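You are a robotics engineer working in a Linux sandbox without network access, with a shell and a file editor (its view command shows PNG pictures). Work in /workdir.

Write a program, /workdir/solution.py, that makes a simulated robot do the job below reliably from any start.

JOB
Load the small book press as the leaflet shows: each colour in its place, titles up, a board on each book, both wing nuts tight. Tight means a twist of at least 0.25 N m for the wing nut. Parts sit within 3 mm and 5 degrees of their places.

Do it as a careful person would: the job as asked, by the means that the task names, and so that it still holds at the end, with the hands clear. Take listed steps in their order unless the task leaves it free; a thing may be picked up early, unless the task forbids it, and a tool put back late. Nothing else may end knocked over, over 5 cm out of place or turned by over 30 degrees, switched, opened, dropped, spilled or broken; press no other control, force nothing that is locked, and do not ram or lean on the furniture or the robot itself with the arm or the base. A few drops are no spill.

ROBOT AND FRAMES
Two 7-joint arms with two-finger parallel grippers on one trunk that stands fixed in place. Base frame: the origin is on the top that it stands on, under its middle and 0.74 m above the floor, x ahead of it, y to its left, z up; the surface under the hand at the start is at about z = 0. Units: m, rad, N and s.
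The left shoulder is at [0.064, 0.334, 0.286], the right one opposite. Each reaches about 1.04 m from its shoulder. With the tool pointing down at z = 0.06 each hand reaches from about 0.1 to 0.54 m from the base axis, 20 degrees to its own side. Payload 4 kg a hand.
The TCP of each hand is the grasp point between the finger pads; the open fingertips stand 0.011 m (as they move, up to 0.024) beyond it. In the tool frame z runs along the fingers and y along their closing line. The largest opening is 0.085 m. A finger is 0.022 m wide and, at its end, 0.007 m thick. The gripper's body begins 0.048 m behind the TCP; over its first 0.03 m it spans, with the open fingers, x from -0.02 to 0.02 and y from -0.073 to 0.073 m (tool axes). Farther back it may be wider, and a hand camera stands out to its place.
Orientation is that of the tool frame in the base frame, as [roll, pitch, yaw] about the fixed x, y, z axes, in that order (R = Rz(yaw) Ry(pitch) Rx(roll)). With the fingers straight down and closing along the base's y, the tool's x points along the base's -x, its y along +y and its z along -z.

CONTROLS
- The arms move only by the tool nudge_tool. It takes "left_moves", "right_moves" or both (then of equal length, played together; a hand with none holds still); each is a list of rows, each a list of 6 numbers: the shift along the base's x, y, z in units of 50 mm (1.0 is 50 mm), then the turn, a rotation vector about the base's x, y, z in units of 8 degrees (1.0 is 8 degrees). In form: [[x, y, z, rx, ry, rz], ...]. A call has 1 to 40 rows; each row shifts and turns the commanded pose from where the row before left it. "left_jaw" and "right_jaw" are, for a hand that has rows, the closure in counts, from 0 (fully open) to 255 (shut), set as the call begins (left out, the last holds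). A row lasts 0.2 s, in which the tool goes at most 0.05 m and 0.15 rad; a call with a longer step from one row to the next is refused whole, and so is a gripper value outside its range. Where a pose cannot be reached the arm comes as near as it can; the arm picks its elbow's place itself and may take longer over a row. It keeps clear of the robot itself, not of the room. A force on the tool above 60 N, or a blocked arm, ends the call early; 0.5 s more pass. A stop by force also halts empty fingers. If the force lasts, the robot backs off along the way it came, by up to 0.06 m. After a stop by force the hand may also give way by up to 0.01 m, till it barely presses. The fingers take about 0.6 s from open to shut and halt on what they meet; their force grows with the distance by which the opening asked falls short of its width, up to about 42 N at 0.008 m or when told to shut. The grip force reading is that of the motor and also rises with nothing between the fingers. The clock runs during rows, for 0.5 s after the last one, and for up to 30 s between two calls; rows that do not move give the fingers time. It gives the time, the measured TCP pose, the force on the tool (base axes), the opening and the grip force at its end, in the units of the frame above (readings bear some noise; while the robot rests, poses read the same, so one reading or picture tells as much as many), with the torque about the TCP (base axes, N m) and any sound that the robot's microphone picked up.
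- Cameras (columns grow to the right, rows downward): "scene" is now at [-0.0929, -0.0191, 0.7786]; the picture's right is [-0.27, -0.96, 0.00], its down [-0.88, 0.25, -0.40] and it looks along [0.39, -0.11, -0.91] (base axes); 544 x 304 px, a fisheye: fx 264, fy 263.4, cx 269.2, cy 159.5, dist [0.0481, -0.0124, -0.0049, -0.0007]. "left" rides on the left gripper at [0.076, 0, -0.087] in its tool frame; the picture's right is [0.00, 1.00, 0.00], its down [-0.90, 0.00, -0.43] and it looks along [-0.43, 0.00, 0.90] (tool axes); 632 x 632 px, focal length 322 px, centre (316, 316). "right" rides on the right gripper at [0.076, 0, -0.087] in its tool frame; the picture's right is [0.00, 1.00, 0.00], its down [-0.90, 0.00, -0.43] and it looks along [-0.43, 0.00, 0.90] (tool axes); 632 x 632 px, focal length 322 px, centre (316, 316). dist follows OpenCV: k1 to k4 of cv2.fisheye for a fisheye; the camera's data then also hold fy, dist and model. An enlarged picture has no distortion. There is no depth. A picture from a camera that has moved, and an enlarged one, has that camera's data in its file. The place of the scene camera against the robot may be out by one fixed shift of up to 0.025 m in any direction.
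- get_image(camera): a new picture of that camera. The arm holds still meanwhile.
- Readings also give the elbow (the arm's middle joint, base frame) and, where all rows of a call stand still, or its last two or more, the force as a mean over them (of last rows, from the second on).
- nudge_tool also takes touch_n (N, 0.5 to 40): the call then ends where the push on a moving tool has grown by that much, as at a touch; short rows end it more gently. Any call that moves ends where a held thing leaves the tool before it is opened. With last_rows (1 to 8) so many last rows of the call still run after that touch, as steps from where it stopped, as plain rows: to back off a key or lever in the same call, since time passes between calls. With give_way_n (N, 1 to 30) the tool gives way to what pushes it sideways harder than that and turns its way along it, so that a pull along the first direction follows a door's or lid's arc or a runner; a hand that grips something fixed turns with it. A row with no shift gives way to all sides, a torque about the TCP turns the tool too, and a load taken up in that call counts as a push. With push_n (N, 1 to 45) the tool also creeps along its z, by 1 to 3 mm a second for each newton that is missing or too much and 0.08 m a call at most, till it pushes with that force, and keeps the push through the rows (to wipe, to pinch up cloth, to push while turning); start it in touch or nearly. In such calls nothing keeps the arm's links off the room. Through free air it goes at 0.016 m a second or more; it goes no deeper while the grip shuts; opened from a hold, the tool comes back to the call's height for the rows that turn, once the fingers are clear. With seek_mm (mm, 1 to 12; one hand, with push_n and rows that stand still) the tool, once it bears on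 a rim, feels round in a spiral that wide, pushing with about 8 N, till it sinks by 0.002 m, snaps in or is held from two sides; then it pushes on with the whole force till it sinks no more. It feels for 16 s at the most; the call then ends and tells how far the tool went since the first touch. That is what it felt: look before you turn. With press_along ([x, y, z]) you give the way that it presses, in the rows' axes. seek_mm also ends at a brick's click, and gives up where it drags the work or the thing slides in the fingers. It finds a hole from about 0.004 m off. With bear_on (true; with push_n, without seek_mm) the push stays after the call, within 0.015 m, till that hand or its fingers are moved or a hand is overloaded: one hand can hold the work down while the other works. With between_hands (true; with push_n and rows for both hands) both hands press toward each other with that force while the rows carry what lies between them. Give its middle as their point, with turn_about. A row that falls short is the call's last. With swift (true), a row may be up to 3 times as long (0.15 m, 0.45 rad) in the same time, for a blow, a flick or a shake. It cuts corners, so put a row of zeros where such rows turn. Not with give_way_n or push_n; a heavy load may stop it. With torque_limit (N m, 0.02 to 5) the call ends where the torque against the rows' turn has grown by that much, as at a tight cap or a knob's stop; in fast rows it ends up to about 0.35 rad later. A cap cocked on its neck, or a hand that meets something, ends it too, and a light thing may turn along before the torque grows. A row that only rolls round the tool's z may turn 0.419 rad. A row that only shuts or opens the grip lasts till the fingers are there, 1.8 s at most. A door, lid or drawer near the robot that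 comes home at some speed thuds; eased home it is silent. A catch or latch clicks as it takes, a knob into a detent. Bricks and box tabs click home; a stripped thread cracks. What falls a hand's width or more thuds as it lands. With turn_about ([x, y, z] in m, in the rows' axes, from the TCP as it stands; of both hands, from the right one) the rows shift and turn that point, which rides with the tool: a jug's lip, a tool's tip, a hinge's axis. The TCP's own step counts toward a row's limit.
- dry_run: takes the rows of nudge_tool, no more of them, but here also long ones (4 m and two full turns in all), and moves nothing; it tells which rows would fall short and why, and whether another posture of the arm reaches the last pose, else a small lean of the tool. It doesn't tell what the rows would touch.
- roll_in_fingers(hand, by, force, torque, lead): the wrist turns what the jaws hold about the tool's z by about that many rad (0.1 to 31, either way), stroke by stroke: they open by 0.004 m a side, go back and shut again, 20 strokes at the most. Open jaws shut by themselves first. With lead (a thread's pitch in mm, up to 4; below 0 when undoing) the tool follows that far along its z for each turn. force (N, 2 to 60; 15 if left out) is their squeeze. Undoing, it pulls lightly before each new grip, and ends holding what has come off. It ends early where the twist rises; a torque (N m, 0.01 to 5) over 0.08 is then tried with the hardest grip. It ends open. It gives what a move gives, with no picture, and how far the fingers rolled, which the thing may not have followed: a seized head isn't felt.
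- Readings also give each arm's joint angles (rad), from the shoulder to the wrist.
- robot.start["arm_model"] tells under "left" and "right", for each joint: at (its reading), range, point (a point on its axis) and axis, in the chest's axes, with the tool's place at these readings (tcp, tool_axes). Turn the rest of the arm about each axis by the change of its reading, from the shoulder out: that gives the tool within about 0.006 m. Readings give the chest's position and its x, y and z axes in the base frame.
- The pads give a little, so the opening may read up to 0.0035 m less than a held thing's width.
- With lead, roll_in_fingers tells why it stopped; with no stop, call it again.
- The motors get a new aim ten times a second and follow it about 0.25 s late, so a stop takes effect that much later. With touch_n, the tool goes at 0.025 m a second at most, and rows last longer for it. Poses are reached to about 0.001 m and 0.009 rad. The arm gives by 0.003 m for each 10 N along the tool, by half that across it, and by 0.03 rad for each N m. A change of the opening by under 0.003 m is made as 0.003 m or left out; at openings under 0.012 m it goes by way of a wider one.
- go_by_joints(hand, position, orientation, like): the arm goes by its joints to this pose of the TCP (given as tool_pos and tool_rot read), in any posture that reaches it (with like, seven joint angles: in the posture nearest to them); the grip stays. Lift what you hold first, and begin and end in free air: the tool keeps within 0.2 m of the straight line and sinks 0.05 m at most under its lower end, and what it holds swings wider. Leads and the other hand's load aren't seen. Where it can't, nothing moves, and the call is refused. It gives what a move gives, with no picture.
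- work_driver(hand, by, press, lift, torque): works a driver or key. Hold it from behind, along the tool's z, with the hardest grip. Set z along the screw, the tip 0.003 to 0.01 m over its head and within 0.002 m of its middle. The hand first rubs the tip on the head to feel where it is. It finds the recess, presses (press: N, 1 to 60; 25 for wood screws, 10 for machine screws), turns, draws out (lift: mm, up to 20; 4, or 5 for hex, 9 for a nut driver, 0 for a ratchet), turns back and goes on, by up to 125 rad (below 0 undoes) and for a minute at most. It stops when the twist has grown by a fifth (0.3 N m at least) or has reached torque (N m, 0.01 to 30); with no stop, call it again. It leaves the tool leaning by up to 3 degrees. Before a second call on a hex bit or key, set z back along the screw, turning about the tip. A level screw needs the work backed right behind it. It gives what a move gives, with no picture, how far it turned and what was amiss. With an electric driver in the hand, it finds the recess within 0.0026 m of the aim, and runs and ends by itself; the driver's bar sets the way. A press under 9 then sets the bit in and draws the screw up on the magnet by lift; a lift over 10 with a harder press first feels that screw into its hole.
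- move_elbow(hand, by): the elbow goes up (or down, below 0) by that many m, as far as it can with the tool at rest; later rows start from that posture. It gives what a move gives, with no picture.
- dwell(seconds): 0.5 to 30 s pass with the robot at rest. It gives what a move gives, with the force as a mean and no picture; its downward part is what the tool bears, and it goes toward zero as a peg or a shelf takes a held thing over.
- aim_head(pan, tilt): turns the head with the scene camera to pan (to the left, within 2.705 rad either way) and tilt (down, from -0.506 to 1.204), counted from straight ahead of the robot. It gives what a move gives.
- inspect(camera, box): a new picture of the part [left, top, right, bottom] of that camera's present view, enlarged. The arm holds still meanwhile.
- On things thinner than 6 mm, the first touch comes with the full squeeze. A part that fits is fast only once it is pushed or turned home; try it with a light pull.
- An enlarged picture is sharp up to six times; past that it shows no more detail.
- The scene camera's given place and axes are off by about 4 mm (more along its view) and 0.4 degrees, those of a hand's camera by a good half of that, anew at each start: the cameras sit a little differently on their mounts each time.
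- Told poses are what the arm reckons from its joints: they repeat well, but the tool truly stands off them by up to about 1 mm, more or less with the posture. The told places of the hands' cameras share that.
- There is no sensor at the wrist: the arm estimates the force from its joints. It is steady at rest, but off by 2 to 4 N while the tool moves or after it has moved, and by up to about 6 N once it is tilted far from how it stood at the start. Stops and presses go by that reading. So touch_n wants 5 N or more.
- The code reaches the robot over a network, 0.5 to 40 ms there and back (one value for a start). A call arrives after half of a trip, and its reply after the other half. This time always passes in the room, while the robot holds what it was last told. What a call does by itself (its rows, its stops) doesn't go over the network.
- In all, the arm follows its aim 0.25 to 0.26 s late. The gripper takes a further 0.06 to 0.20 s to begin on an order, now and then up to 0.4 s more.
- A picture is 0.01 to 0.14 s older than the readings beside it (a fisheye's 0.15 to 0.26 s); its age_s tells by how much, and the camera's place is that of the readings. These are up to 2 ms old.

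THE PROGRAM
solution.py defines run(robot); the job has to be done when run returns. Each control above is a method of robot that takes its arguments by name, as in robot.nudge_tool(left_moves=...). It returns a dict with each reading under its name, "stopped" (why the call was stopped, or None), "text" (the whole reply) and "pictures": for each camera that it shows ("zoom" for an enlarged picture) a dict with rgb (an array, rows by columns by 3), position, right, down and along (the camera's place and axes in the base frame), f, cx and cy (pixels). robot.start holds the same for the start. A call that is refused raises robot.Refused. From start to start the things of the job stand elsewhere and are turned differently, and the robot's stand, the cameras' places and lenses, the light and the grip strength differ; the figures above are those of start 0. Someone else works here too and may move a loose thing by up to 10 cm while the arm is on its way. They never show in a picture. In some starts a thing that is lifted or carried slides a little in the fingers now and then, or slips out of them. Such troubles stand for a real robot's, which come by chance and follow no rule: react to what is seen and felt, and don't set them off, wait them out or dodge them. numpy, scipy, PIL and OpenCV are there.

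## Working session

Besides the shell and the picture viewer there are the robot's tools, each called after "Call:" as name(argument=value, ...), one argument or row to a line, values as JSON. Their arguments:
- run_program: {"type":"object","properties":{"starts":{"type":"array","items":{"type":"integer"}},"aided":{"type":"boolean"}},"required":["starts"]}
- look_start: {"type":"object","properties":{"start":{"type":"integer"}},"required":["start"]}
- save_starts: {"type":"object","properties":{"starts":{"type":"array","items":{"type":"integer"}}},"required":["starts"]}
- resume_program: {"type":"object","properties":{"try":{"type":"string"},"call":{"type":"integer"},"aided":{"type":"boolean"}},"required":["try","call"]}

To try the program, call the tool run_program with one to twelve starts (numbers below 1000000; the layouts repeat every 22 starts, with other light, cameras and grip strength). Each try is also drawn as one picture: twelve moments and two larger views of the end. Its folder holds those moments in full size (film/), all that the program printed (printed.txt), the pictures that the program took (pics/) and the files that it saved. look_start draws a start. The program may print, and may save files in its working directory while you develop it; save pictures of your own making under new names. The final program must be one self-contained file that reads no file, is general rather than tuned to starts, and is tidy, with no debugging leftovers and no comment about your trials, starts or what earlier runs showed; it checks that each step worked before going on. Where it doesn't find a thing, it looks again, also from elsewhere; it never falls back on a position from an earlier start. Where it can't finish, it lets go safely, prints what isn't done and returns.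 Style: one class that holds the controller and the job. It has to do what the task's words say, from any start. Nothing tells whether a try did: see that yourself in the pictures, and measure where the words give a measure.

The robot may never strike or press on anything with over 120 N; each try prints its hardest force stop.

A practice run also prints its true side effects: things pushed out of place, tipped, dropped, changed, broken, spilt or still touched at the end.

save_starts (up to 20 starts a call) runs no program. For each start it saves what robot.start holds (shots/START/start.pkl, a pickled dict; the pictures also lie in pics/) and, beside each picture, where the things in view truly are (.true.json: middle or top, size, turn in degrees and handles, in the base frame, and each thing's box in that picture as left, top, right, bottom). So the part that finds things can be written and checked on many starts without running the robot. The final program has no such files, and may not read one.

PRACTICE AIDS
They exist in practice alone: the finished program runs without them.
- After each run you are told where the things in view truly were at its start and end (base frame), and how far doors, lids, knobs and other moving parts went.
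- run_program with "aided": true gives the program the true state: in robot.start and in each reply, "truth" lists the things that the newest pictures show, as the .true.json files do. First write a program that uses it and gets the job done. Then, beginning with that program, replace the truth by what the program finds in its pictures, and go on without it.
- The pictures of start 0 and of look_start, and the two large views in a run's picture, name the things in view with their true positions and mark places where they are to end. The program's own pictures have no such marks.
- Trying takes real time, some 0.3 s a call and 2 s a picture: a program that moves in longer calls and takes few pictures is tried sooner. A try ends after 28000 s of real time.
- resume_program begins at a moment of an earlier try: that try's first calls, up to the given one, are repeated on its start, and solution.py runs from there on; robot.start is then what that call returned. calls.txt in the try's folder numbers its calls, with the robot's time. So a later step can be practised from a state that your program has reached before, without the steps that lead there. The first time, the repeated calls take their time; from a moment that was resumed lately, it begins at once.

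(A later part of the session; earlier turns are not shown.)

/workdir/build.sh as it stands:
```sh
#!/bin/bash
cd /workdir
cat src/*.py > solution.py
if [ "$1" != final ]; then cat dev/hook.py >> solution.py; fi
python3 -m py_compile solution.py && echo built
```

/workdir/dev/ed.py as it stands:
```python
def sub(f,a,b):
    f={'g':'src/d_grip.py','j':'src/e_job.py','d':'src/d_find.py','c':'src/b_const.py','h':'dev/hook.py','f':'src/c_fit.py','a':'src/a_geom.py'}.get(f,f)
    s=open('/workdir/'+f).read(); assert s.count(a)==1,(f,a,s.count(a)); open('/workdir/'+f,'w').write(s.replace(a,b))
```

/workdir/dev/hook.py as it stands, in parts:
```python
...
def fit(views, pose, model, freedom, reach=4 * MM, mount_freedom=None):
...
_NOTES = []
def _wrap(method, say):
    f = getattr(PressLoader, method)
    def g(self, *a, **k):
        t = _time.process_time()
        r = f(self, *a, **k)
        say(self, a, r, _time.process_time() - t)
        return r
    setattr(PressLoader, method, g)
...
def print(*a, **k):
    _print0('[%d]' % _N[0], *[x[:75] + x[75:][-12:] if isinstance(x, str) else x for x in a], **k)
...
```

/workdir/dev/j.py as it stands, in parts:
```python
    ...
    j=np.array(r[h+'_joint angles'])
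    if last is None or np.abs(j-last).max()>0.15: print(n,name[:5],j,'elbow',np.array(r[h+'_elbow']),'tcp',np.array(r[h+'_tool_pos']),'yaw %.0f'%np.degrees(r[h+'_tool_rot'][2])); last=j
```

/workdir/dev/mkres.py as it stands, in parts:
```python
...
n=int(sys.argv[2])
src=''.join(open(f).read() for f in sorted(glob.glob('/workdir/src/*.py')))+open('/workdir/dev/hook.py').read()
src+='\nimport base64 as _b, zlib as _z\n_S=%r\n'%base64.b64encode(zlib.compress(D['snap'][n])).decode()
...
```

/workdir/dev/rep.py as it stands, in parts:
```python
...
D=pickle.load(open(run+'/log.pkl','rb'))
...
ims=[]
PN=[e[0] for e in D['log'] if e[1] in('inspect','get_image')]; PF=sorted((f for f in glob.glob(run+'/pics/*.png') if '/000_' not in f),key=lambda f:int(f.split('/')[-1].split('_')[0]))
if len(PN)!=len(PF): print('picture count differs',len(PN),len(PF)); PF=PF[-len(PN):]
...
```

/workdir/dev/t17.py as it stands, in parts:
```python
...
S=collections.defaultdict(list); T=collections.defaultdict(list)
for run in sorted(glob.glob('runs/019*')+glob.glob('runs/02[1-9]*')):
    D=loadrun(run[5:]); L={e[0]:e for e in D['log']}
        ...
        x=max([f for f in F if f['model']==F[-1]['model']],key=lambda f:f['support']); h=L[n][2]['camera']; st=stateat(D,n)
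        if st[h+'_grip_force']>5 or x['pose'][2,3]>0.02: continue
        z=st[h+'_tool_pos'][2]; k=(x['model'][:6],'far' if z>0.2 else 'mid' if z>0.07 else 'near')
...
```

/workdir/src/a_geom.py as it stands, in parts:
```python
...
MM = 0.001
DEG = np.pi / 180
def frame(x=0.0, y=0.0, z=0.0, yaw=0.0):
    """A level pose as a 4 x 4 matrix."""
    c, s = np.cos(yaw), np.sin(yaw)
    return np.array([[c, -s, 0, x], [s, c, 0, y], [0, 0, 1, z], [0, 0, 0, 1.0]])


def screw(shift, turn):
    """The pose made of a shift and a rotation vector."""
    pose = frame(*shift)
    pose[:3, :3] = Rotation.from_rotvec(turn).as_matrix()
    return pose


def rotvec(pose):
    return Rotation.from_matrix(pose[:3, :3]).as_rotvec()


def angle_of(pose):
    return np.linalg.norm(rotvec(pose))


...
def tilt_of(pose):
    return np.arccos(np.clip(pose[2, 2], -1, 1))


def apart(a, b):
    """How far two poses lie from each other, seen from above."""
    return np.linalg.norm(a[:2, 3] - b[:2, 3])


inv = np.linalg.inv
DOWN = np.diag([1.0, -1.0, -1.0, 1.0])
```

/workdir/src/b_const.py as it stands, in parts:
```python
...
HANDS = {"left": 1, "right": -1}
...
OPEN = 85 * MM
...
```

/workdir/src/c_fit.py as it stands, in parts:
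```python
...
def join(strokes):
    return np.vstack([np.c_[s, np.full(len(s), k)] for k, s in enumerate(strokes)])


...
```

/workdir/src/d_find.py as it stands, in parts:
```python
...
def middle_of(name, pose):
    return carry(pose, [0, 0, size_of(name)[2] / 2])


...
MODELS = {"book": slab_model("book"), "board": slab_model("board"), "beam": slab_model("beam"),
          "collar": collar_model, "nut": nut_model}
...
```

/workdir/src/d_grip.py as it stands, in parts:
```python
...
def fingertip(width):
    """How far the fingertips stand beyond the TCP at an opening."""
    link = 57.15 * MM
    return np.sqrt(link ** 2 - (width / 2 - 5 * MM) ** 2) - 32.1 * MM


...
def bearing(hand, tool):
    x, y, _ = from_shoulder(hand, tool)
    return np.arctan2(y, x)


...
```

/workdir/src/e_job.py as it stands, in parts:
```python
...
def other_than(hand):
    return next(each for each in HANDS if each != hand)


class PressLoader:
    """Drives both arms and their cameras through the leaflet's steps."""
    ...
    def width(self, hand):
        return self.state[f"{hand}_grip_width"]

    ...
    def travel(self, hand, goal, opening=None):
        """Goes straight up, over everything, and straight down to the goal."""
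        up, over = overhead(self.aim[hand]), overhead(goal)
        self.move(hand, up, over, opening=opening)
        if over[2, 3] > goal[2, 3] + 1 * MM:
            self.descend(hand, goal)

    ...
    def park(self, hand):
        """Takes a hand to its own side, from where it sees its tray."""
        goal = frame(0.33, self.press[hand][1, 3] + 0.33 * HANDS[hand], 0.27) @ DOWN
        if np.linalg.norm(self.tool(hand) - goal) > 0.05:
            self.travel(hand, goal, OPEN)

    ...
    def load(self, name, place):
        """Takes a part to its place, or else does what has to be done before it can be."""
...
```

```bash
cd /workdir && python3 - <<'E'
import pickle,glob,numpy as np
np.set_printoptions(suppress=True,precision=2,linewidth=200)
for run in sorted(glob.glob('runs/02[0-4]*')):
    try: D=pickle.load(open(run+'/log.pkl','rb'))
    except: continue
    out=[]
    for h in ('left','right'):
        J=np.array([r[h+'_joint angles'] for n,name,k,r in D['log'] if isinstance(r,dict) and h+'_joint angles' in r])
        E=np.array([r[h+'_elbow'] for n,name,k,r in D['log'] if isinstance(r,dict) and h+'_elbow' in r])
        if len(J): out+=[h[0],'J1',J[:,0].min().round(1),J[:,0].max().round(1),'J2',J[:,1].min().round(1),'J3',J[:,2].min().round(1),J[:,2].max().round(1),'ez',E[:,2].min().round(2),'ex',E[:,0].min().round(2),'|']
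    print(run[5:],*out)
E
python3 dev/rep.py 024_start11 l 155 168 | cut -c1-200
```

```text
020_start8 l J1 1.5 1.5 J2 0.9 J3 2.1 2.1 ez 0.54 ex 0.09 | r J1 -0.7 0.9 J2 0.0 J3 -2.0 0.2 ez 0.39 ex 0.07 |
021_start1 l J1 0.6 1.8 J2 -0.1 J3 -0.2 2.0 ez 0.41 ex -0.01 | r J1 -0.6 0.8 J2 -0.1 J3 -1.3 0.3 ez 0.61 ex 0.04 |
021_start3 l J1 -2.8 1.6 J2 -1.2 J3 -1.9 2.5 ez 0.37 ex -0.05 | r J1 -0.3 1.1 J2 -0.1 J3 -1.4 0.2 ez 0.4 ex 0.04 |
021_start4 l J1 0.6 1.9 J2 0.1 J3 -0.4 1.7 ez 0.45 ex -0.03 | r J1 -1.5 0.6 J2 -0.1 J3 -2.0 0.7 ez 0.41 ex 0.04 |
021_start7 l J1 0.7 1.6 J2 -0.0 J3 -0.2 2.1 ez 0.41 ex 0.05 | r J1 -1.4 0.9 J2 -0.1 J3 -2.0 0.4 ez 0.4 ex 0.03 |
022_start10 l J1 0.7 1.6 J2 -0.0 J3 0.1 2.1 ez 0.41 ex 0.07 | r J1 -1.4 0.8 J2 -0.1 J3 -2.1 0.4 ez 0.4 ex 0.04 |
022_start3 l J1 -0.7 2.1 J2 -0.7 J3 -0.5 2.5 ez 0.4 ex -0.05 | r J1 -0.2 1.0 J2 -0.1 J3 -1.1 0.1 ez 0.46 ex 0.04 |
022_start5 l J1 0.5 1.5 J2 0.0 J3 -0.3 1.2 ez 0.52 ex 0.07 | r J1 -1.0 0.9 J2 -0.1 J3 -1.5 0.9 ez 0.6 ex 0.03 |
022_start6 l J1 0.7 1.9 J2 -0.0 J3 0.1 2.1 ez 0.43 ex 0.03 | r J1 -1.3 0.8 J2 -0.1 J3 -2.1 0.4 ez 0.42 ex 0.04 |
022_start9 l J1 0.4 2.0 J2 0.1 J3 -0.4 1.7 ez 0.46 ex -0.03 | r J1 -1.4 0.5 J2 -0.1 J3 -2.1 0.3 ez 0.43 ex 0.03 |
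023_start5 l J1 0.7 1.8 J2 0.0 J3 0.1 1.8 ez 0.46 ex -0.02 | r J1 -1.4 0.4 J2 0.0 J3 -2.1 -0.1 ez 0.39 ex 0.07 |
024_start11 l J1 0.2 3.1 J2 -1.1 J3 -0.5 2.4 ez 0.48 ex 0.06 | r J1 -1.6 1.0 J2 -0.1 J3 -1.8 0.4 ez 0.49 ex 0.04 |
024_start12 l J1 0.3 1.9 J2 0.0 J3 -0.5 1.6 ez 0.44 ex -0.03 | r J1 -0.5 0.7 J2 -0.1 J3 -0.8 0.2 ez 0.61 ex 0.03 |
024_start13 l J1 0.4 1.6 J2 0.0 J3 -0.4 2.1 ez 0.4 ex 0.05 | r J1 -1.5 0.7 J2 -0.1 J3 -2.0 0.4 ez 0.4 ex 0.04 |
024_start5 l J1 0.4 1.9 J2 0.0 J3 -0.3 1.7 ez 0.45 ex -0.02 | r J1 -1.4 0.9 J2 -0.1 J3 -2.1 0.7 ez 0.42 ex 0.03 |
155 inspect {'camera': 'left', 'box': [192, 281, 430, 519]} 
156 l 3 d [0. 0. 0.] [0. 0. 0.] {'left_jaw': 129} -> [228.6  71.7  27.8] [ 179.7    8.1 -178.3] w52.0 F [-0.1, -1.5, 0.7] T [0.3, -0.16, -0.03] 
157 l 23 d [  82.9 -244.6  161.1] [  0.2   0.4 115.8] {} -> [ 311.1 -172.8  189.5] [179.6   8.2 -62.5] w52.0 F [-0.3, -0.9, -0.3] T [0.12, 0.01, -0.13] 
158 get_image {'camera': 'left'} 
159 l 2 d [ 1.2 -0.5  0. ] [0.8 0.4 0.4] {} -> [ 311.8 -173.2  189.2] [179.7   8.9 -62.1] w52.0 F [-1.5, -1.1, -0.2] T [0.09, -0.28, -0.04] 
160 l 24 d [   0.5   -0.1 -113.8] [0.1 0.2 0. ] {'touch_n': 10} -> [ 312.4 -173.2   76.6] [179.7   8.9 -62.1] w52.0 F [-1.2, -0.9, 0.0] T [0.01, -0.32, -0.13] 
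161 inspect {'camera': 'left', 'box': [229, 322, 397, 490]} 
162 l 2 d [ 0.1 -0.5 -2.2] [-0.3 -0.1  0. ] {} -> [ 312.3 -174.1   74.8] [179.3   8.5 -62.1] w52.0 F [-1.2, -1.0, 0.1] T [0.03, -0.34, -0.04] 
163 l 8 d [ 0.   0.  -6.1] [ 0.  0. -0.] {'touch_n': 7} -> [ 312.7 -174.3   71.8] [179.5   9.1 -62.1] w52.0 F [-2.1, -1.5, 5.9] T [0.52, -0.24, -0.12] 
164 l 3 d [0. 0. 0.] [0. 0. 0.] {'left_jaw': 75} -> [ 312.5 -173.9   72. ] [179.5   9.4 -62.1] w60.8 F [-1.4, -1.6, -0.3] T [0.23, -0.25, -0.2] 
165 l 5 d [ 0.  0. 70.] [-0. -0.  0.] {} -> [ 312.4 -173.6  138. ] [179.5   8.6 -62.1] w60.8 F [1.1, -1.9, -0.2] T [0.32, 0.12, -0.13] 
166 inspect {'camera': 'left', 'box': [26, 68, 454, 496]} 
167 l 19 d [ 5.4 41.1 52. ] [  -9.2    8.3 -119.1] {'left_jaw': 0} -> [ 318.5 -133.9  190. ] [179.7   0.3 178.5] w84.8 F [0.8, -0.7, -0.5] T [0.07, 0.03, -0.08] 
168 inspect {'camera': 'left', 'box': [32, 42, 516, 526]} 
```

```bash
cd /workdir && python3 dev/rep.py 024_start11 c3 155 158 161 166 168 170
```

```text
(no output)
```

View /workdir/dev/m.png

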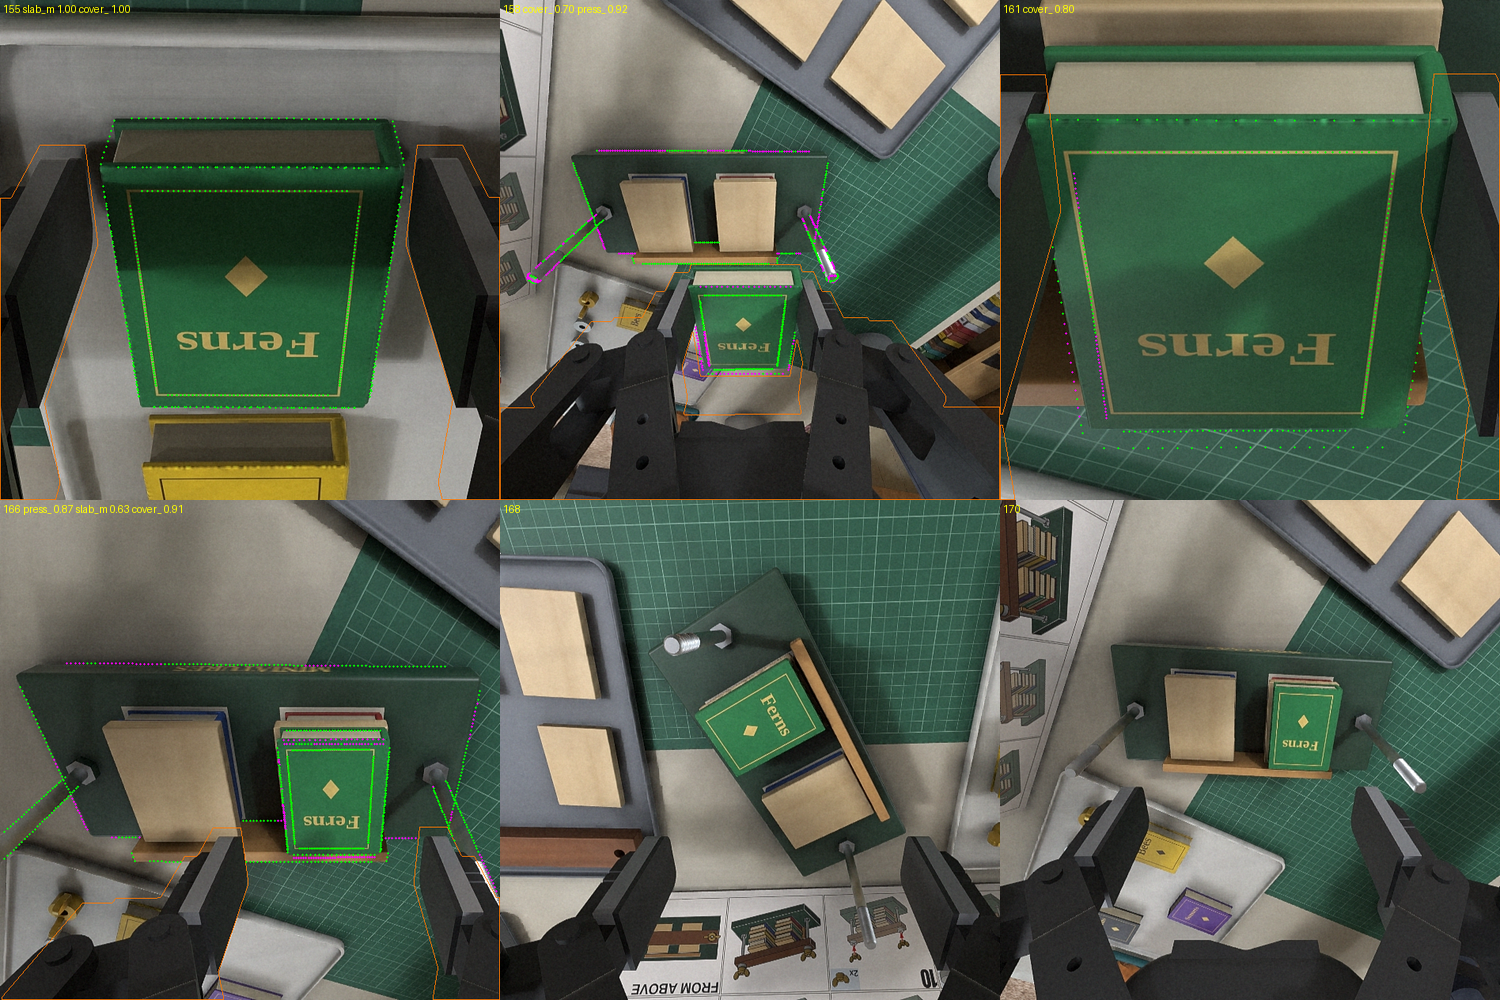

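```bash
cd /workdir && cat > dev/t18.py <<'E'
import sys,pickle,glob,numpy as np,cv2
sys.path.insert(0,'/workdir')
exec(''.join(open(f).read() for f in sorted(glob.glob('/workdir/src/*.py'))))
from PIL import Image
np.set_printoptions(suppress=True,precision=1,linewidth=200)
for run in sorted(glob.glob('runs/02[1-9]*')):
    try: D=pickle.load(open(run+'/log.pkl','rb'))
    except: continue
    L={e[0]:e for e in D['log']}
    PN=[e[0] for e in D['log'] if e[1] in('inspect','get_image')]; PF=sorted((f for f in glob.glob(run+'/pics/*.png') if '/000_' not in f),key=lambda f:int(f.split('/')[-1].split('_')[0]))
    if len(PN)!=len(PF): continue
    seen=set(); S=[]
    for x in D['fits']:
        n=x['n']
        if n in seen or n-1 not in L or not isinstance(L[n-1][3],dict): continue
        seen.add(n)
        h=L[n][2].get('camera'); r=L[n-1][3]
        if h is None or h+'_grip_width' not in r or r[h+'_grip_force']<8 or not x['model'].startswith(('cover','slab')): continue
        w=r[h+'_grip_width']
        if w<0.045: continue
        im=np.array(Image.open(PF[PN.index(n)]).convert('RGB')).astype(np.float32)
        view=SimpleNamespace(image=im,camera=x['camera'],f=x['f'],centre=x['centre'],clear=np.unpackbits(x['clear'])[:im.shape[0]*im.shape[1]].reshape(im.shape[:2])>0,blurred={},cast=x['cast'])
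        tool=frame(*r[h+'_tool_pos']); tool[:3,:3]=Rotation.from_euler('xyz',r[h+'_tool_rot']).as_matrix()
        held=inv(tool)@x['start']; closing=np.abs(held[1,:2])
        freedom=np.r_[0.005-0.002*closing,0.002,0.012+0.04*closing,0.03]
        model=cover_model if x['model'].startswith('cover') else MODELS['board']
        pivot=frame(z=fingertip(w)-3*MM)
        S.append(x['support'])
        if x['support']<0.93:
            res=[]
            for slide,swing in product((0,4*MM),(0,-0.12,0.12,-0.25,0.25)):
                o=fit([view],tool@pivot@screw([0,0,slide],[0,swing,0])@inv(pivot)@held,model,freedom); res.append(o)
            for sx in (-4,4):
                res.append(fit([view],tool@frame(sx*MM)@held,model,freedom))
            k=int(np.argmax([o.support for o in res])); o=res[k]; e=inv(x['pose'])@o.pose
            if o.support>x['support']+0.02 and (np.linalg.norm(e[:3,3])>0.0007 or angle_of(e)>0.02): print(run[5:],n,L[n][1][:4],x['model'][:5],'%.2f -> %.2f'%(x['support'],o.support),k,e[:3,3]*1e3,rotvec(e)/DEG)
    print(run[5:],np.round(np.sort(S)[:10]*100))
E
python3 dev/t18.py
```

```text
021_start1 142 insp slab_ 0.74 -> 0.78 10 [-0.   6.6  0. ] [-0.6 -0.  -0.1]
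021_start1 160 get_ slab_ 0.77 -> 0.88 5 [ 1.1  4.5 -3.8] [2.  0.  0.2]
021_start1 202 insp cover 0.75 -> 1.00 2 [-0.3  1.2 -1.1] [ 2.9  0.1 -0.6]
021_start1 241 insp slab_ 0.79 -> 0.90 6 [ 0.1 -1.1 -2. ] [5.2 0.1 0. ]
021_start1 318 get_ slab_ 0.77 -> 0.89 5 [ 1.1  4.8 -4. ] [2.1 0.  0. ]
021_start1 321 insp slab_ 0.80 -> 0.91 6 [ 0.  -1.5 -1.7] [5.  0.  0.1]
021_start1 [74. 75. 77. 77. 77. 78. 79. 79. 80. 80.]
021_start3 [ 75.  97.  98. 100. 100. 100. 100. 100.]
021_start4 55 insp cover 0.70 -> 0.86 5 [ 0.3 -2.5 -1.6] [-3.7 -0.1 -0.3]
021_start4 71 get_ cover 0.66 -> 0.99 2 [ 0.3  1.3 -1. ] [ 3.  -0.1  0.7]
021_start4 74 insp cover 0.86 -> 0.89 10 [ 0.  -3.8  0. ] [-0.3 -0.1 -0. ]
021_start4 301 insp slab_ 0.80 -> 0.97 5 [ 0.3  1.  -1.2] [1.1 0.1 0.1]
021_start4 [66. 70. 76. 79. 80. 80. 86. 88. 90. 93.]
021_start7 176 insp slab_ 0.80 -> 0.89 6 [-0.1 -2.3 -1.3] [5.3 0.1 0.2]
021_start7 [74. 76. 80. 92. 93. 94. 94. 94. 95. 95.]
022_start10 [74. 77. 93. 95. 95. 96. 97. 97. 97. 97.]
022_start3 [ 78.  93.  94.  96.  96.  98.  98.  99.  99. 100.]
022_start5 121 insp slab_ 0.83 -> 0.85 1 [ 0.9 -0.  -2. ] [ 4.6 -0.  -0.1]
022_start5 159 get_ cover 0.85 -> 1.00 5 [ 0.1  1.2 -0.5] [ 2.2 -0.1  0.4]
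022_start5 250 get_ slab_ 0.72 -> 1.00 2 [-1.1  0.6 -2.9] [-3.   0.2  0.4]
022_start5 253 insp slab_ 0.63 -> 1.00 2 [-0.9  0.6 -2.3] [-2.4  0.2  0.3]
022_start5 [63. 72. 79. 83. 85. 86. 93. 93. 93. 93.]
022_start6 94 insp slab_ 0.79 -> 0.89 10 [-0.   6.3  0.3] [-1.3 -0.1  0. ]
022_start6 110 get_ slab_ 0.78 -> 0.81 10 [-0.   6.8  0.2] [-0.5 -0.1 -0.1]
022_start6 278 get_ slab_ 0.76 -> 1.00 10 [-0.1  0.6  0.3] [-1.2 -0.  -0.1]
022_start6 300 insp slab_ 0.72 -> 0.86 6 [-0.  -1.3 -1.9] [5.3 0.1 0.2]
022_start6 [72. 76. 78. 79. 79. 79. 80. 84. 86. 88.]
022_start9 114 insp slab_ 0.67 -> 0.93 2 [-0.4 -1.2 -2.3] [-5.7 -0.2 -0.2]
022_start9 [67. 86. 90. 92. 93. 93. 94. 94. 95. 96.]
024_start11 158 get_ cover 0.70 -> 0.93 2 [-0.2 -1.4 -1.1] [-3.2  0.2  0.6]
024_start11 [70. 78. 79. 80. 93. 94. 94. 96. 97. 99.]
024_start12 271 insp slab_ 0.83 -> 0.91 6 [-0.2 -1.8 -1.8] [ 5.6 -0.1 -0.2]
024_start12 [83. 84. 86. 88. 92. 93. 93. 93. 94. 94.]
024_start13 [80. 87. 93. 94. 94. 95. 97. 97. 98. 99.]
024_start5 214 insp cover 0.68 -> 0.93 2 [ 0.3  1.2 -1. ] [ 2.9 -0.3  0.7]
024_start5 [ 68.  93.  93.  93.  94.  99.  99.  99. 100. 100.]
```

```bash
cd /workdir && cat > dev/t19.py <<'E'
import sys,pickle,glob,numpy as np,cv2
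sys.path.insert(0,'/workdir')
exec(''.join(open(f).read() for f in sorted(glob.glob('/workdir/src/*.py'))))
from PIL import Image
np.set_printoptions(suppress=True,precision=1,linewidth=200)
cases=[]
for run in sorted(glob.glob('runs/02[1-2]*')):
    try: D=pickle.load(open(run+'/log.pkl','rb'))
    except: continue
    L={e[0]:e for e in D['log']}
    PN=[e[0] for e in D['log'] if e[1] in('inspect','get_image')]; PF=sorted((f for f in glob.glob(run+'/pics/*.png') if '/000_' not in f),key=lambda f:int(f.split('/')[-1].split('_')[0]))
    if len(PN)!=len(PF): continue
    seen=set()
    for x in D['fits']:
        n=x['n']
        if n in seen or n-1 not in L or not isinstance(L[n-1][3],dict): continue
        seen.add(n)
        h=L[n][2].get('camera'); r=L[n-1][3]
        if h is None or h+'_grip_width' not in r or r[h+'_grip_force']<8 or not x['model'].startswith(('cover','slab')): continue
        w=r[h+'_grip_width']
        if w<0.045: continue
        name='red' if x['model'].startswith('cover') else 'board'
        mid=middle_of(name,x['start'])
        T=[t for t in L[n][3].get('truth',[]) if 'centre' in t and np.linalg.norm(np.array(t['centre'])-mid)<0.012 and ('book' if name=='red' else 'board') in t['name'] and 'press' !=t['name'][-5:]]
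        if not T: continue
        t=min(T,key=lambda t:np.linalg.norm(np.array(t['centre'])-mid))
        tool=frame(*r[h+'_tool_pos']); tool[:3,:3]=Rotation.from_euler('xyz',r[h+'_tool_rot']).as_matrix()
        cases.append(dict(run=run[5:],n=n,kind=L[n][1][:4],file=PF[PN.index(n)],x=x,tool=tool,w=w,name=name,truth=t))
pickle.dump(cases,open('dev/inhand.pkl','wb')); print(len(cases),cases[0]['truth'])
E
python3 dev/t19.py
cat > dev/t20.py <<'E'
import sys,pickle,glob,numpy as np,cv2
exec(''.join(open(f).read() for f in sorted(glob.glob('/workdir/src/*.py'))))
from PIL import Image
np.set_printoptions(suppress=True,precision=1,linewidth=200)
for c in pickle.load(open('dev/inhand.pkl','rb')):
    x=c['x']
    if x['support']>0.9: continue
    im=np.array(Image.open(c['file']).convert('RGB')).astype(np.float32)
    view=SimpleNamespace(image=im,camera=x['camera'],f=x['f'],centre=x['centre'],clear=np.unpackbits(x['clear'])[:im.shape[0]*im.shape[1]].reshape(im.shape[:2])>0,blurred={},cast=x['cast'])
    tool=c['tool']; held=inv(tool)@x['start']; closing=np.abs(held[1,:2]); name=c['name']
    freedom=np.r_[0.005-0.002*closing,0.002,0.012+0.04*closing,0.03]
    model=cover_model if name=='red' else MODELS['board']
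    pivot=frame(z=fingertip(c['w'])-3*MM)
    res=[fit([view],tool@pivot@screw([0,0,slide],[0,swing,0])@inv(pivot)@held,model,freedom) for slide,swing in product((0,4*MM),(0,-0.12,0.12,-0.25,0.25))]
    o=max(res,key=lambda o:o.support)
    def d(p): 
        e=tool[:3,:3].T@(middle_of(name,p)-c['truth']['centre'])*1e3; return '%s t%.1f'%(e,min(tilt_of(p),np.pi-tilt_of(p))/DEG)
    print(c['run'],c['n'],c['kind'],name,'tilt %.1f'%c['truth']['tilt'],'| start',d(x['start']),'| %.2f'%x['support'],d(x['pose']),'| %.2f'%o.support,d(o.pose))
E
python3 dev/t20.py
```

```text
204 {'name': 'miniature book', 'centre': [0.354, -0.097, 0.171], 'size': [0.052, 0.072, 0.014], 'yaw': -129.0, 'tilt': 1, 'foot_top_z': [0.164, 0.179]}
021_start1 139 get_ board tilt 0.0 | start [ 1.1 -1.2  1.1] t0.2 | 0.78 [ 1.  -0.4  1.1] t0.2 | 0.87 [ 2.7 -0.4  2.9] t5.4
021_start1 142 insp board tilt 1.0 | start [0.8 0.4 1.1] t0.3 | 0.74 [0.9 0.2 1.1] t0.2 | 0.77 [0.4 0.2 1. ] t0.8
021_start1 160 get_ board tilt 0.0 | start [ 0.5 -0.9  0.5] t0.4 | 0.77 [ 1.2 -0.7  0. ] t0.4 | 0.88 [-2.6 -1.8  4.4] t2.0
021_start1 163 insp board tilt 0.0 | start [ 1.6 -0.8  0.7] t0.2 | 0.77 [ 1.  -0.7  1.2] t0.2 | 0.77 [ 1.  -0.7  1.2] t0.2
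021_start1 202 insp red tilt 4.0 | start [ 0.  -0.2 -2.5] t0.1 | 0.75 [-0.7 -0.1 -0.8] t1.6 | 1.00 [ 0.3 -0.4  0.2] t4.5
021_start1 222 insp board tilt 1.0 | start [ 1.1 -0.3  1. ] t0.2 | 0.80 [ 1.1 -0.5  1.3] t0.9 | 0.93 [ 0.7 -0.5  1.3] t0.4
021_start1 238 get_ board tilt 0.0 | start [ 1.1 -0.2  0.3] t0.3 | 0.79 [1.2 0.  0. ] t0.2 | 0.78 [1.2 0.  0. ] t0.2
021_start1 241 insp board tilt 0.0 | start [ 1.5 -1.   0.4] t0.4 | 0.79 [ 1.1 -1.   1. ] t0.4 | 0.90 [ 2.9 -1.1  2.8] t5.6
021_start1 318 get_ board tilt 0.0 | start [ 1.2 -0.7  0.7] t0.2 | 0.77 [ 1.7 -0.4  0.3] t0.4 | 0.89 [-2.3 -1.5  5. ] t2.4
021_start1 321 insp board tilt 0.0 | start [ 2.  -0.4  0.5] t0.2 | 0.80 [ 1.5 -0.2  1.1] t0.1 | 0.91 [ 3.6 -0.3  2.6] t5.0
021_start3 139 insp board tilt 0.0 | start [-1.6 -0.5  1.8] t0.1 | 0.75 [-1.3 -0.6  1.8] t1.3 | 0.75 [-1.3 -0.6  1.9] t1.3
021_start4 55 insp red tilt 4.0 | start [-0.4  0.5 -3.4] t0.1 | 0.70 [-1.7  0.7 -2.4] t1.0 | 0.86 [ 0.5  0.3 -1.1] t2.8
021_start4 71 get_ red tilt 5.0 | start [-1.   0.2 -2.8] t0.4 | 0.66 [-1.6 -0.2 -1.1] t1.8 | 0.99 [-0.5  0.1 -0.2] t4.7
021_start4 74 insp red tilt 0.0 | start [-0.5  0.6 -0.3] t0.1 | 0.86 [-0.8  0.5 -0.1] t0.1 | 0.86 [-1.8  0.5  0.2] t0.8
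021_start4 91 get_ board tilt 0.0 | start [0.4 0.4 0.5] t0.4 | 0.90 [0.3 0.4 0.7] t0.5 | 0.90 [2.7 0.4 2.2] t5.3
021_start4 94 insp board tilt 0.0 | start [ 1.  -0.   0.7] t0.3 | 0.76 [1.1 0.1 0.5] t0.1 | 0.76 [1.1 0.1 0.5] t0.1
021_start4 113 insp board tilt 1.0 | start [ 2.1  0.3 -0.5] t0.1 | 0.79 [1.5 0.4 0.5] t0.8 | 0.79 [1.5 0.4 0.5] t0.8
021_start4 219 insp board tilt 0.0 | start [ 0.5 -0.4 -0.3] t0.0 | 0.80 [ 0.4 -0.1 -0.3] t0.3 | 0.80 [ 0.4 -0.1 -0.3] t0.3
021_start4 277 get_ board tilt 0.0 | start [0.5 0.2 0.2] t0.2 | 0.88 [0.7 0.2 0.7] t0.1 | 0.87 [0.7 0.2 0.7] t0.1
021_start4 301 insp board tilt 0.0 | start [ 0.5 -0.5 -0.2] t0.1 | 0.80 [ 0.4  0.1 -0.2] t0.3 | 0.97 [-0.3 -0.2  1.1] t0.8
021_start7 96 insp board tilt 0.0 | start [ 0.3  0.9 -0.5] t0.3 | 0.76 [-0.   1.1  0.3] t0.5 | 0.76 [-0.   1.1  0.3] t0.5
021_start7 115 insp board tilt 0.0 | start [-0.   1.1 -0.3] t0.1 | 0.74 [-0.   1.7  0.1] t0.3 | 0.74 [-0.   1.7  0.1] t0.3
021_start7 176 insp board tilt 0.0 | start [-0.4  1.6 -0.1] t0.1 | 0.80 [-0.8  1.4  0.3] t0.3 | 0.89 [2.1 1.5 1.2] t5.4
022_start10 94 insp board tilt 0.0 | start [-0.7  1.8  0.7] t0.1 | 0.74 [-0.2  1.5  0.9] t1.4 | 0.74 [-0.2  1.5  0.9] t1.4
022_start10 113 insp board tilt 0.0 | start [-0.7  1.4  0.4] t0.2 | 0.77 [-1.1  1.2  0.4] t0.4 | 0.77 [-1.1  1.2  0.5] t0.5
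022_start3 115 insp board tilt 1.0 | start [-1.7  0.2  1.6] t0.5 | 0.78 [-1.1 -0.2  1.7] t0.8 | 0.78 [-1.1 -0.2  1.7] t0.8
022_start5 118 get_ board tilt 3.0 | start [ 0.9 -0.2 -2.3] t0.2 | 0.86 [ 1.9  0.2 -2.4] t0.6 | 0.86 [ 1.9  0.2 -2.4] t0.6
022_start5 121 insp board tilt 4.0 | start [ 2.4  0.4 -2. ] t0.1 | 0.83 [ 2.6  0.5 -2. ] t0.5 | 0.85 [ 3.  -0.3  0. ] t5.0
022_start5 159 get_ red tilt 2.0 | start [ 0.4 -0.  -1.6] t0.2 | 0.85 [-0.  -0.1 -0.3] t0.4 | 1.00 [0.9 0.  0.1] t2.0
022_start5 162 insp red tilt 3.0 | start [-0.6  0.   0.1] t0.1 | 0.79 [-1.1 -0.2  0.4] t0.5 | 0.79 [-1.1 -0.2  0.4] t0.5
022_start5 250 get_ board tilt 5.0 | start [ 0.4 -0.5 -3.3] t0.3 | 0.72 [ 0.9 -1.5 -2.9] t2.1 | 1.00 [ 0.6 -0.4  0.2] t5.1
022_start5 253 insp board tilt 3.0 | start [ 1.9 -0.9 -3.1] t0.3 | 0.63 [ 2.1 -1.3 -2.8] t0.5 | 1.00 [ 1.8 -0.4 -0.3] t2.8
022_start6 94 insp board tilt 1.0 | start [0.6 0.7 0.9] t0.3 | 0.79 [0.3 0.8 1.9] t0.7 | 0.83 [-0.2  1.9 -2.6] t7.0
022_start6 110 get_ board tilt 0.0 | start [-0.2 -0.3  1.8] t0.2 | 0.78 [0.4 0.9 1. ] t0.2 | 0.79 [0.4 0.9 1. ] t0.1
022_start6 113 insp board tilt 0.0 | start [0.8 1.3 0.5] t0.1 | 0.79 [0.4 1.3 1.2] t0.3 | 0.79 [0.4 1.3 1.2] t0.3
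022_start6 192 get_ board tilt 0.0 | start [-0.5 -0.   0.6] t0.3 | 0.84 [0.5 1.  0.8] t0.4 | 0.84 [0.5 1.  0.8] t0.4
022_start6 195 insp board tilt 0.0 | start [0.1 1.5 0.9] t0.1 | 0.79 [-0.3  1.5  1.2] t0.2 | 0.80 [-0.6  2.4 -2.3] t4.9
022_start6 212 get_ red tilt 1.0 | start [1.3 0.1 0.2] t0.3 | 0.86 [ 1.   0.1 -0. ] t0.4 | 0.86 [ 1.   0.1 -0. ] t0.4
022_start6 215 insp red tilt 0.0 | start [ 2.1  0.3 -0.4] t0.2 | 0.89 [ 2.2  0.7 -0.4] t0.3 | 0.89 [ 2.2  0.7 -0.4] t0.3
022_start6 278 get_ board tilt 1.0 | start [0.6 0.1 0.9] t0.4 | 0.76 [1.  0.7 0.3] t0.6 | 0.76 [1.  0.7 0.3] t0.6
022_start6 281 insp board tilt 0.0 | start [1.  0.6 0.9] t0.2 | 0.80 [0.4 0.7 1.9] t0.3 | 0.84 [-0.   1.7 -2.1] t5.5
022_start6 297 get_ board tilt 0.0 | start [-0.1 -0.1  0.8] t0.2 | 0.88 [0.1 0.9 0.8] t0.1 | 0.88 [0.1 0.9 0.8] t0.1
022_start6 300 insp board tilt 0.0 | start [0.1 1.5 0.9] t0.1 | 0.72 [-0.1  1.1  1.4] t0.2 | 0.86 [1.9 1.1 3.1] t5.3
022_start9 111 get_ board tilt 1.0 | start [ 1.3  1.1 -0.5] t0.4 | 0.86 [ 0.4  0.4 -0.7] t0.4 | 1.00 [-0.4  0.5 -0.8] t0.9
022_start9 114 insp board tilt 5.0 | start [-0.2  0.6 -2.5] t0.1 | 0.67 [-1.6  0.7 -2.2] t0.6 | 0.93 [-0.6  1.2  0. ] t5.1
022_start9 255 insp board tilt 1.0 | start [-0.3  0.8  0.2] t0.2 | 0.90 [-1.   0.6  0.1] t0.4 | 0.92 [-1.   0.6  0.1] t0.4
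```

```bash
cd /workdir && python3 - <<'E'
import sys; sys.path.insert(0,'dev')
from ed import sub
sub('j','''        pivot = frame(z=fingertip(self.width(hand)) - 3 * MM)
        for slide, swing in product((0, 4 * MM), (0, -0.12, 0.12, -0.25, 0.25)):
            if found.support < 0.7:
                other = fit([view], tool @ pivot @ screw([0, 0, slide], [0, swing, 0]) @ inv(pivot) @ held, model, freedom)
                found = other if other.support > found.support + 0.1 else found
''','''        if found.support < FULL:
            pivot = frame(z=fingertip(self.width(hand)) - 3 * MM)
            slips = [pivot @ screw([0, 0, slide], [0, swing, 0]) @ inv(pivot)
                     for slide, swing in product((0, 4 * MM), (0, -0.12, 0.12, -0.25, 0.25))]
            other = max((fit([view], tool @ slip @ held, model, freedom) for slip in slips), key=lambda each: each.support)
            found = other if other.support > min(found.support + 0.15, FULL) else found
''')
sub('c','''CERTAIN = 0.67''','''FULL = 0.92  # the share of its edges from which no other pose can fit a thing better
CERTAIN = 0.67''')
sub('j','''        """Takes a hand to its own side, from where it sees its tray."""
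        goal = frame(0.33, self.press[hand][1, 3] + 0.33 * HANDS[hand], 0.27) @ DOWN
        if np.linalg.norm(self.tool(hand) - goal) > 0.05:
            self.travel(hand, goal, OPEN)
''','''        """Takes a hand to its own side, from where it sees its tray, and unwinds the arm there."""
        goal = frame(0.33, self.press[hand][1, 3] + 0.33 * HANDS[hand], 0.27) @ DOWN
        if np.linalg.norm(self.tool(hand) - goal) > 0.05:
            self.travel(hand, goal, OPEN)
        if self.winding(hand) > 0.4:
            heading = HANDS[hand] * bearing(hand, goal)
            with suppress(self.robot.Refused):
                self.state = self.robot.go_by_joints(hand=hand, position=goal[:3, 3].tolist(), orientation=[np.pi, 0, 0],
                                                     like=[-heading, 0.02, 0, 1.95, 0, 1.16, heading])
                self.aim[hand] = self.tool(hand)

    def make_room(self, hand):
        """Readies a hand for work: the other one is out of the way, and its own arm not wound up."""
        self.park(other_than(hand))
        if self.winding(hand) > 1:
            self.park(hand)
''')
sub('j','''    def torque(self, hand):''','''    def winding(self, hand):
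        """How far the shoulder has turned away from where the arm points, as it does bit by bit."""
        return abs(HANDS[hand] * self.state[f"{hand}_joint angles"][0] + bearing(hand, self.tool(hand)))

    def torque(self, hand):''')
sub('j','''        self.park(other_than(hand))
        views = []''','''        self.make_room(hand)
        views = []''')
sub('j','''            self.park(other_than(hand))
            if self.reaches''','''            self.make_room(hand)
            if self.reaches''')
sub('j','''        self.park(other_than(hand))
        tight_in_a_row = 0
        for visit in range(20):
''','''        tight_in_a_row = 0
        for visit in range(20):
            self.make_room(hand)
''')
sub('a','''from functools''','''from contextlib import suppress
from functools''')
sub('j','''            yield pose, 3 * apart(spot, part.pose) + 0.5 * (yaw % 180 != 0) + 2 * facing_arm''',
'''            if apart(pose, part.pose) > 0.02 or angle_of(inv(pose) @ part.pose) > 20 * DEG:
                yield pose, 3 * apart(spot, part.pose) + 0.5 * (yaw % 180 != 0) + 2 * facing_arm''')
sub('h','''_wrap('rearrange',''','''_winding0 = PressLoader.winding
_wrap('rearrange',''')
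sub('h','''_winding0 = PressLoader.winding
''','')
sub('h','''            if r.get('stopped') and''','''            if name == 'go_by_joints': _NOTES.append('J%s%d' % (a['hand'][0], _N[0]))
            if r.get('stopped') and''')
E
./build.sh
```

```text
built
```

Call:
run_program(
  starts=[11,14,15],
  aided=true,
)

```text
start 11: the program ran to its end; ended at 1447 s after 878 calls; force stops 0; side effects: none; picture: runs/025_start11/film.png
truly, at the start (base frame, m): small book press middle [0.339, -0.132, 0.066], turned 28.0 degrees; miniature book middle [0.349, 0.156, 0.011], turned -87.0 degrees; pressing board middle [0.253, -0.31, 0.009], turned -95.0 degrees; miniature book middle [0.25, 0.237, 0.011], turned -92.0 degrees; pressing board middle [0.249, -0.392, 0.009], turned -92.0 degrees; miniature book middle [0.252, 0.073, 0.011], turned -88.0 degrees; pressing board middle [0.245, -0.474, 0.009], turned -90.0 degrees; miniature book middle [0.35, 0.074, 0.011], turned -87.0 degrees; pressing board middle [0.351, -0.315, 0.009], turned -95.0 degrees; miniature book middle [0.251, 0.155, 0.011], turned -92.0 degrees; pressing board middle [0.347, -0.397, 0.009], turned -92.0 degrees; miniature book middle [0.348, 0.238, 0.011], turned -88.0 degrees; pressing board middle [0.343, -0.479, 0.009], turned -90.0 degrees; press beam middle [0.43, -0.401, 0.013], turned -93.0 degrees; steel collar middle [0.429, 0.182, 0.009], turned -89.0 degrees; steel collar middle [0.429, 0.132, 0.009], turned -89.0 degrees
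truly, at the end (base frame, m): small book press middle [0.339, -0.131, 0.066], turned 28.0 degrees; miniature book middle [0.301, -0.152, 0.029], turned 28.0 degrees; pressing board middle [0.301, -0.152, 0.086], turned 28.0 degrees; miniature book middle [0.377, -0.112, 0.029], turned 27.0 degrees; pressing board middle [0.301, -0.151, 0.063], turned 28.0 degrees; miniature book middle [0.301, -0.15, 0.052], turned 27.0 degrees; pressing board middle [0.376, -0.112, 0.086], turned 27.0 degrees; miniature book middle [0.377, -0.113, 0.052], turned 27.0 degrees; pressing board middle [0.375, -0.112, 0.063], turned 28.0 degrees; miniature book middle [0.301, -0.151, 0.075], turned 28.0 degrees; pressing board middle [0.376, -0.113, 0.04], turned 27.0 degrees; miniature book middle [0.376, -0.111, 0.075], turned 28.0 degrees; pressing board middle [0.301, -0.152, 0.04], turned 28.0 degrees; press beam middle [0.34, -0.13, 0.1], turned 27.0 degrees; steel collar middle [0.249, -0.178, 0.113], turned -112.0 degrees; steel collar middle [0.429, -0.084, 0.113], turned -122.0 degrees
[42] survey 3s 17 least merit 0.82
[50] Setback: the red is not where it was seen.
[62] hunt red [0.325 0.154] 6s [([0.373, 0.137, 0.004], 0, 0.84)]
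[83] rearrange red True
[155] Setback: the right hand did not get to its aim (stopped in row 5 (right hanasured one).
[167] hunt board [ 0.268 -0.473] 6s [([0.277, -0.474, 0.002], 0, 0.89)]
[878] The press is loaded and both wing nuts are tight.
Jl14 | red -0.5,-1.2/0.8/0.94 | Jr194 | yel 0.1,-1.4/0.5/0.88 | boa -1.4,0.6/0.4/1.00 | boa -1.1,-0.8/0.1/1.00 | col -0.6,-1.5/0.0/0.97 | g3.3@116 | g2.8@118 | g-0.4@75 | T0.40 | g-0.3@24 | T0.38 | g-0.1@3 | T0.70 | g-0.3@136 | T0.29 | g-0.3@3 | T0.83 | g-0.7@68 | T0.47 | g-0.2@180 | T1.05 | Jl878 least confirms [(0.33, 'red', 50), (0.81, 'bla', 298), (0.82, 'boa', 129), (0.82, 'boa', 150)]
calls 878 cpu 42

start 14: the program ran to its end; ended at 1336 s after 825 calls; force stops 0; side effects: none; picture: runs/025_start14/film.png
truly, at the start (base frame, m): small book press middle [0.311, -0.128, 0.066], turned -30.0 degrees; miniature book middle [0.361, 0.161, 0.011], turned -91.0 degrees; pressing board middle [0.261, -0.322, 0.009], turned -97.0 degrees; miniature book middle [0.267, 0.247, 0.011], turned -96.0 degrees; pressing board middle [0.254, -0.404, 0.009], turned -94.0 degrees; miniature book middle [0.26, 0.084, 0.011], turned -92.0 degrees; pressing board middle [0.247, -0.486, 0.009], turned -92.0 degrees; miniature book middle [0.357, 0.079, 0.011], turned -91.0 degrees; pressing board middle [0.358, -0.33, 0.009], turned -97.0 degrees; miniature book middle [0.263, 0.166, 0.011], turned -96.0 degrees; pressing board middle [0.351, -0.412, 0.009], turned -94.0 degrees; miniature book middle [0.365, 0.243, 0.011], turned -92.0 degrees; pressing board middle [0.345, -0.494, 0.009], turned -92.0 degrees; press beam middle [0.434, -0.419, 0.013], turned -95.0 degrees; steel collar middle [0.442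, 0.183, 0.009], turned -93.0 degrees; steel collar middle [0.44, 0.133, 0.009], turned -93.0 degrees
truly, at the end (base frame, m): small book press middle [0.311, -0.128, 0.066], turned -30.0 degrees; miniature book middle [0.275, -0.107, 0.029], turned -30.0 degrees; pressing board middle [0.347, -0.148, 0.086], turned -30.0 degrees; miniature book middle [0.347, -0.149, 0.029], turned -30.0 degrees; pressing board middle [0.348, -0.148, 0.063], turned -30.0 degrees; miniature book middle [0.275, -0.108, 0.052], turned -29.0 degrees; pressing board middle [0.346, -0.148, 0.04], turned -30.0 degrees; miniature book middle [0.347, -0.148, 0.052], turned -30.0 degrees; pressing board middle [0.274, -0.107, 0.086], turned -29.0 degrees; miniature book middle [0.274, -0.108, 0.075], turned -29.0 degrees; pressing board middle [0.275, -0.107, 0.063], turned -30.0 degrees; miniature book middle [0.347, -0.149, 0.075], turned -30.0 degrees; pressing board middle [0.274, -0.108, 0.04], turned -29.0 degrees; press beam middle [0.311, -0.128, 0.1], turned -30.0 degrees; steel collar middle [0.399, -0.179, 0.113], turned -123.0 degrees; wing nut middle [0.222, -0.077, 0.129], turned 86.0 degrees
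[43] survey 4s 17 least merit 0.66
[153] Setback: the yellow is not where it was seen.
[165] hunt yellow [0.381 0.079] 6s [([0.268, 0.09, 0.004], 1, 0.83)]
[825] The press is loaded and both wing nuts are tight.
Jl14 | Jl23 | Jl85 | gre 1.3,0.3/0.1/1.00 | bea 1.1,1.4/0.3/0.89 | Jr349 | Jl517 | g3.3@145 | g2.6@150 | g-0.3@108 | T0.16 | Jr633 | g-0.3@109 | T0.11 | g-0.3@6 | T0.28 | g-0.4@38 | T0.53 | g-0.6@118 | T0.49 | g-0.6@26 | T0.70 | Jr825 least confirms [(0.31, 'yel', 153), (0.81, 'nut', 398), (0.82, 'boa', 198), (0.82, 'boa', 276)]
calls 825 cpu 30

start 15: the program ran to its end; ended at 1335 s after 834 calls; force stops 0; side effects: none; picture: runs/025_start15/film.png
truly, at the start (base frame, m): small book press middle [0.329, -0.069, 0.066], turned 25.0 degrees; miniature book middle [0.351, 0.202, 0.011], turned -88.0 degrees; pressing board middle [0.26, -0.281, 0.009], turned -95.0 degrees; miniature book middle [0.254, 0.284, 0.011], turned -93.0 degrees; pressing board middle [0.256, -0.363, 0.009], turned -92.0 degrees; miniature book middle [0.253, 0.12, 0.011], turned -89.0 degrees; pressing board middle [0.252, -0.445, 0.009], turned -90.0 degrees; miniature book middle [0.351, 0.12, 0.011], turned -88.0 degrees; pressing board middle [0.358, -0.286, 0.009], turned -95.0 degrees; miniature book middle [0.253, 0.202, 0.011], turned -93.0 degrees; pressing board middle [0.354, -0.368, 0.009], turned -92.0 degrees; miniature book middle [0.352, 0.284, 0.011], turned -89.0 degrees; pressing board middle [0.35, -0.45, 0.009], turned -90.0 degrees; press beam middle [0.437, -0.372, 0.013], turned -93.0 degrees; steel collar middle [0.432, 0.226, 0.009], turned -90.0 degrees; steel collar middle [0.431, 0.176, 0.009], turned -90.0 degrees
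truly, at the end (base frame, m): small book press middle [0.329, -0.068, 0.066], turned 25.0 degrees; miniature book middle [0.291, -0.086, 0.029], turned 25.0 degrees; pressing board middle [0.367, -0.05, 0.086], turned 25.0 degrees; miniature book middle [0.367, -0.049, 0.029], turned 25.0 degrees; pressing board middle [0.366, -0.05, 0.063], turned 25.0 degrees; miniature book middle [0.29, -0.085, 0.052], turned 25.0 degrees; pressing board middle [0.29, -0.086, 0.063], turned 25.0 degrees; miniature book middle [0.368, -0.05, 0.052], turned 25.0 degrees; pressing board middle [0.291, -0.086, 0.086], turned 25.0 degrees; miniature book middle [0.29, -0.084, 0.075], turned 25.0 degrees; pressing board middle [0.367, -0.05, 0.04], turned 25.0 degrees; miniature book middle [0.368, -0.05, 0.075], turned 25.0 degrees; pressing board middle [0.291, -0.086, 0.04], turned 25.0 degrees; press beam middle [0.329, -0.068, 0.1], turned 25.0 degrees; steel collar middle [0.237, -0.111, 0.113], turned -126.0 degrees; steel collar middle [0.422, -0.027, 0.113], turned -96.0 degrees
[51] survey 4s 16 least merit 0.70
[146] survey 0s 13 least merit 0.65
[834] The press is loaded and both wing nuts are tight.
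Jl13 | Jr23 | Jr52 | Jr72 | blu 0.5,-4.2/0.4/0.89 | Jr92 | Jl101 | Jr143 | Jr147 | Jr169 | Jl192 | boa -0.6,1.4/0.1/0.83 | Jr234 | Jr256 | boa -0.5,1.4/0.3/0.82 | col 1.2,-1.3/0.0/0.91 | g3.3@118 | g2.7@119 | g-0.7@78 | T-0.03 | g0.1@71 | T0.09 | g-0.3@163 | T0.38 | g-0.4@2 | T0.95 | g-0.5@95 | T0.73 | g-0.7@158 | T0.73 | Jl834 least confirms [(0.76, 'nut', 467), (0.81, 'bla', 261), (0.82, 'boa', 197), (0.82, 'boa', 216)]
calls 834 cpu 25
```

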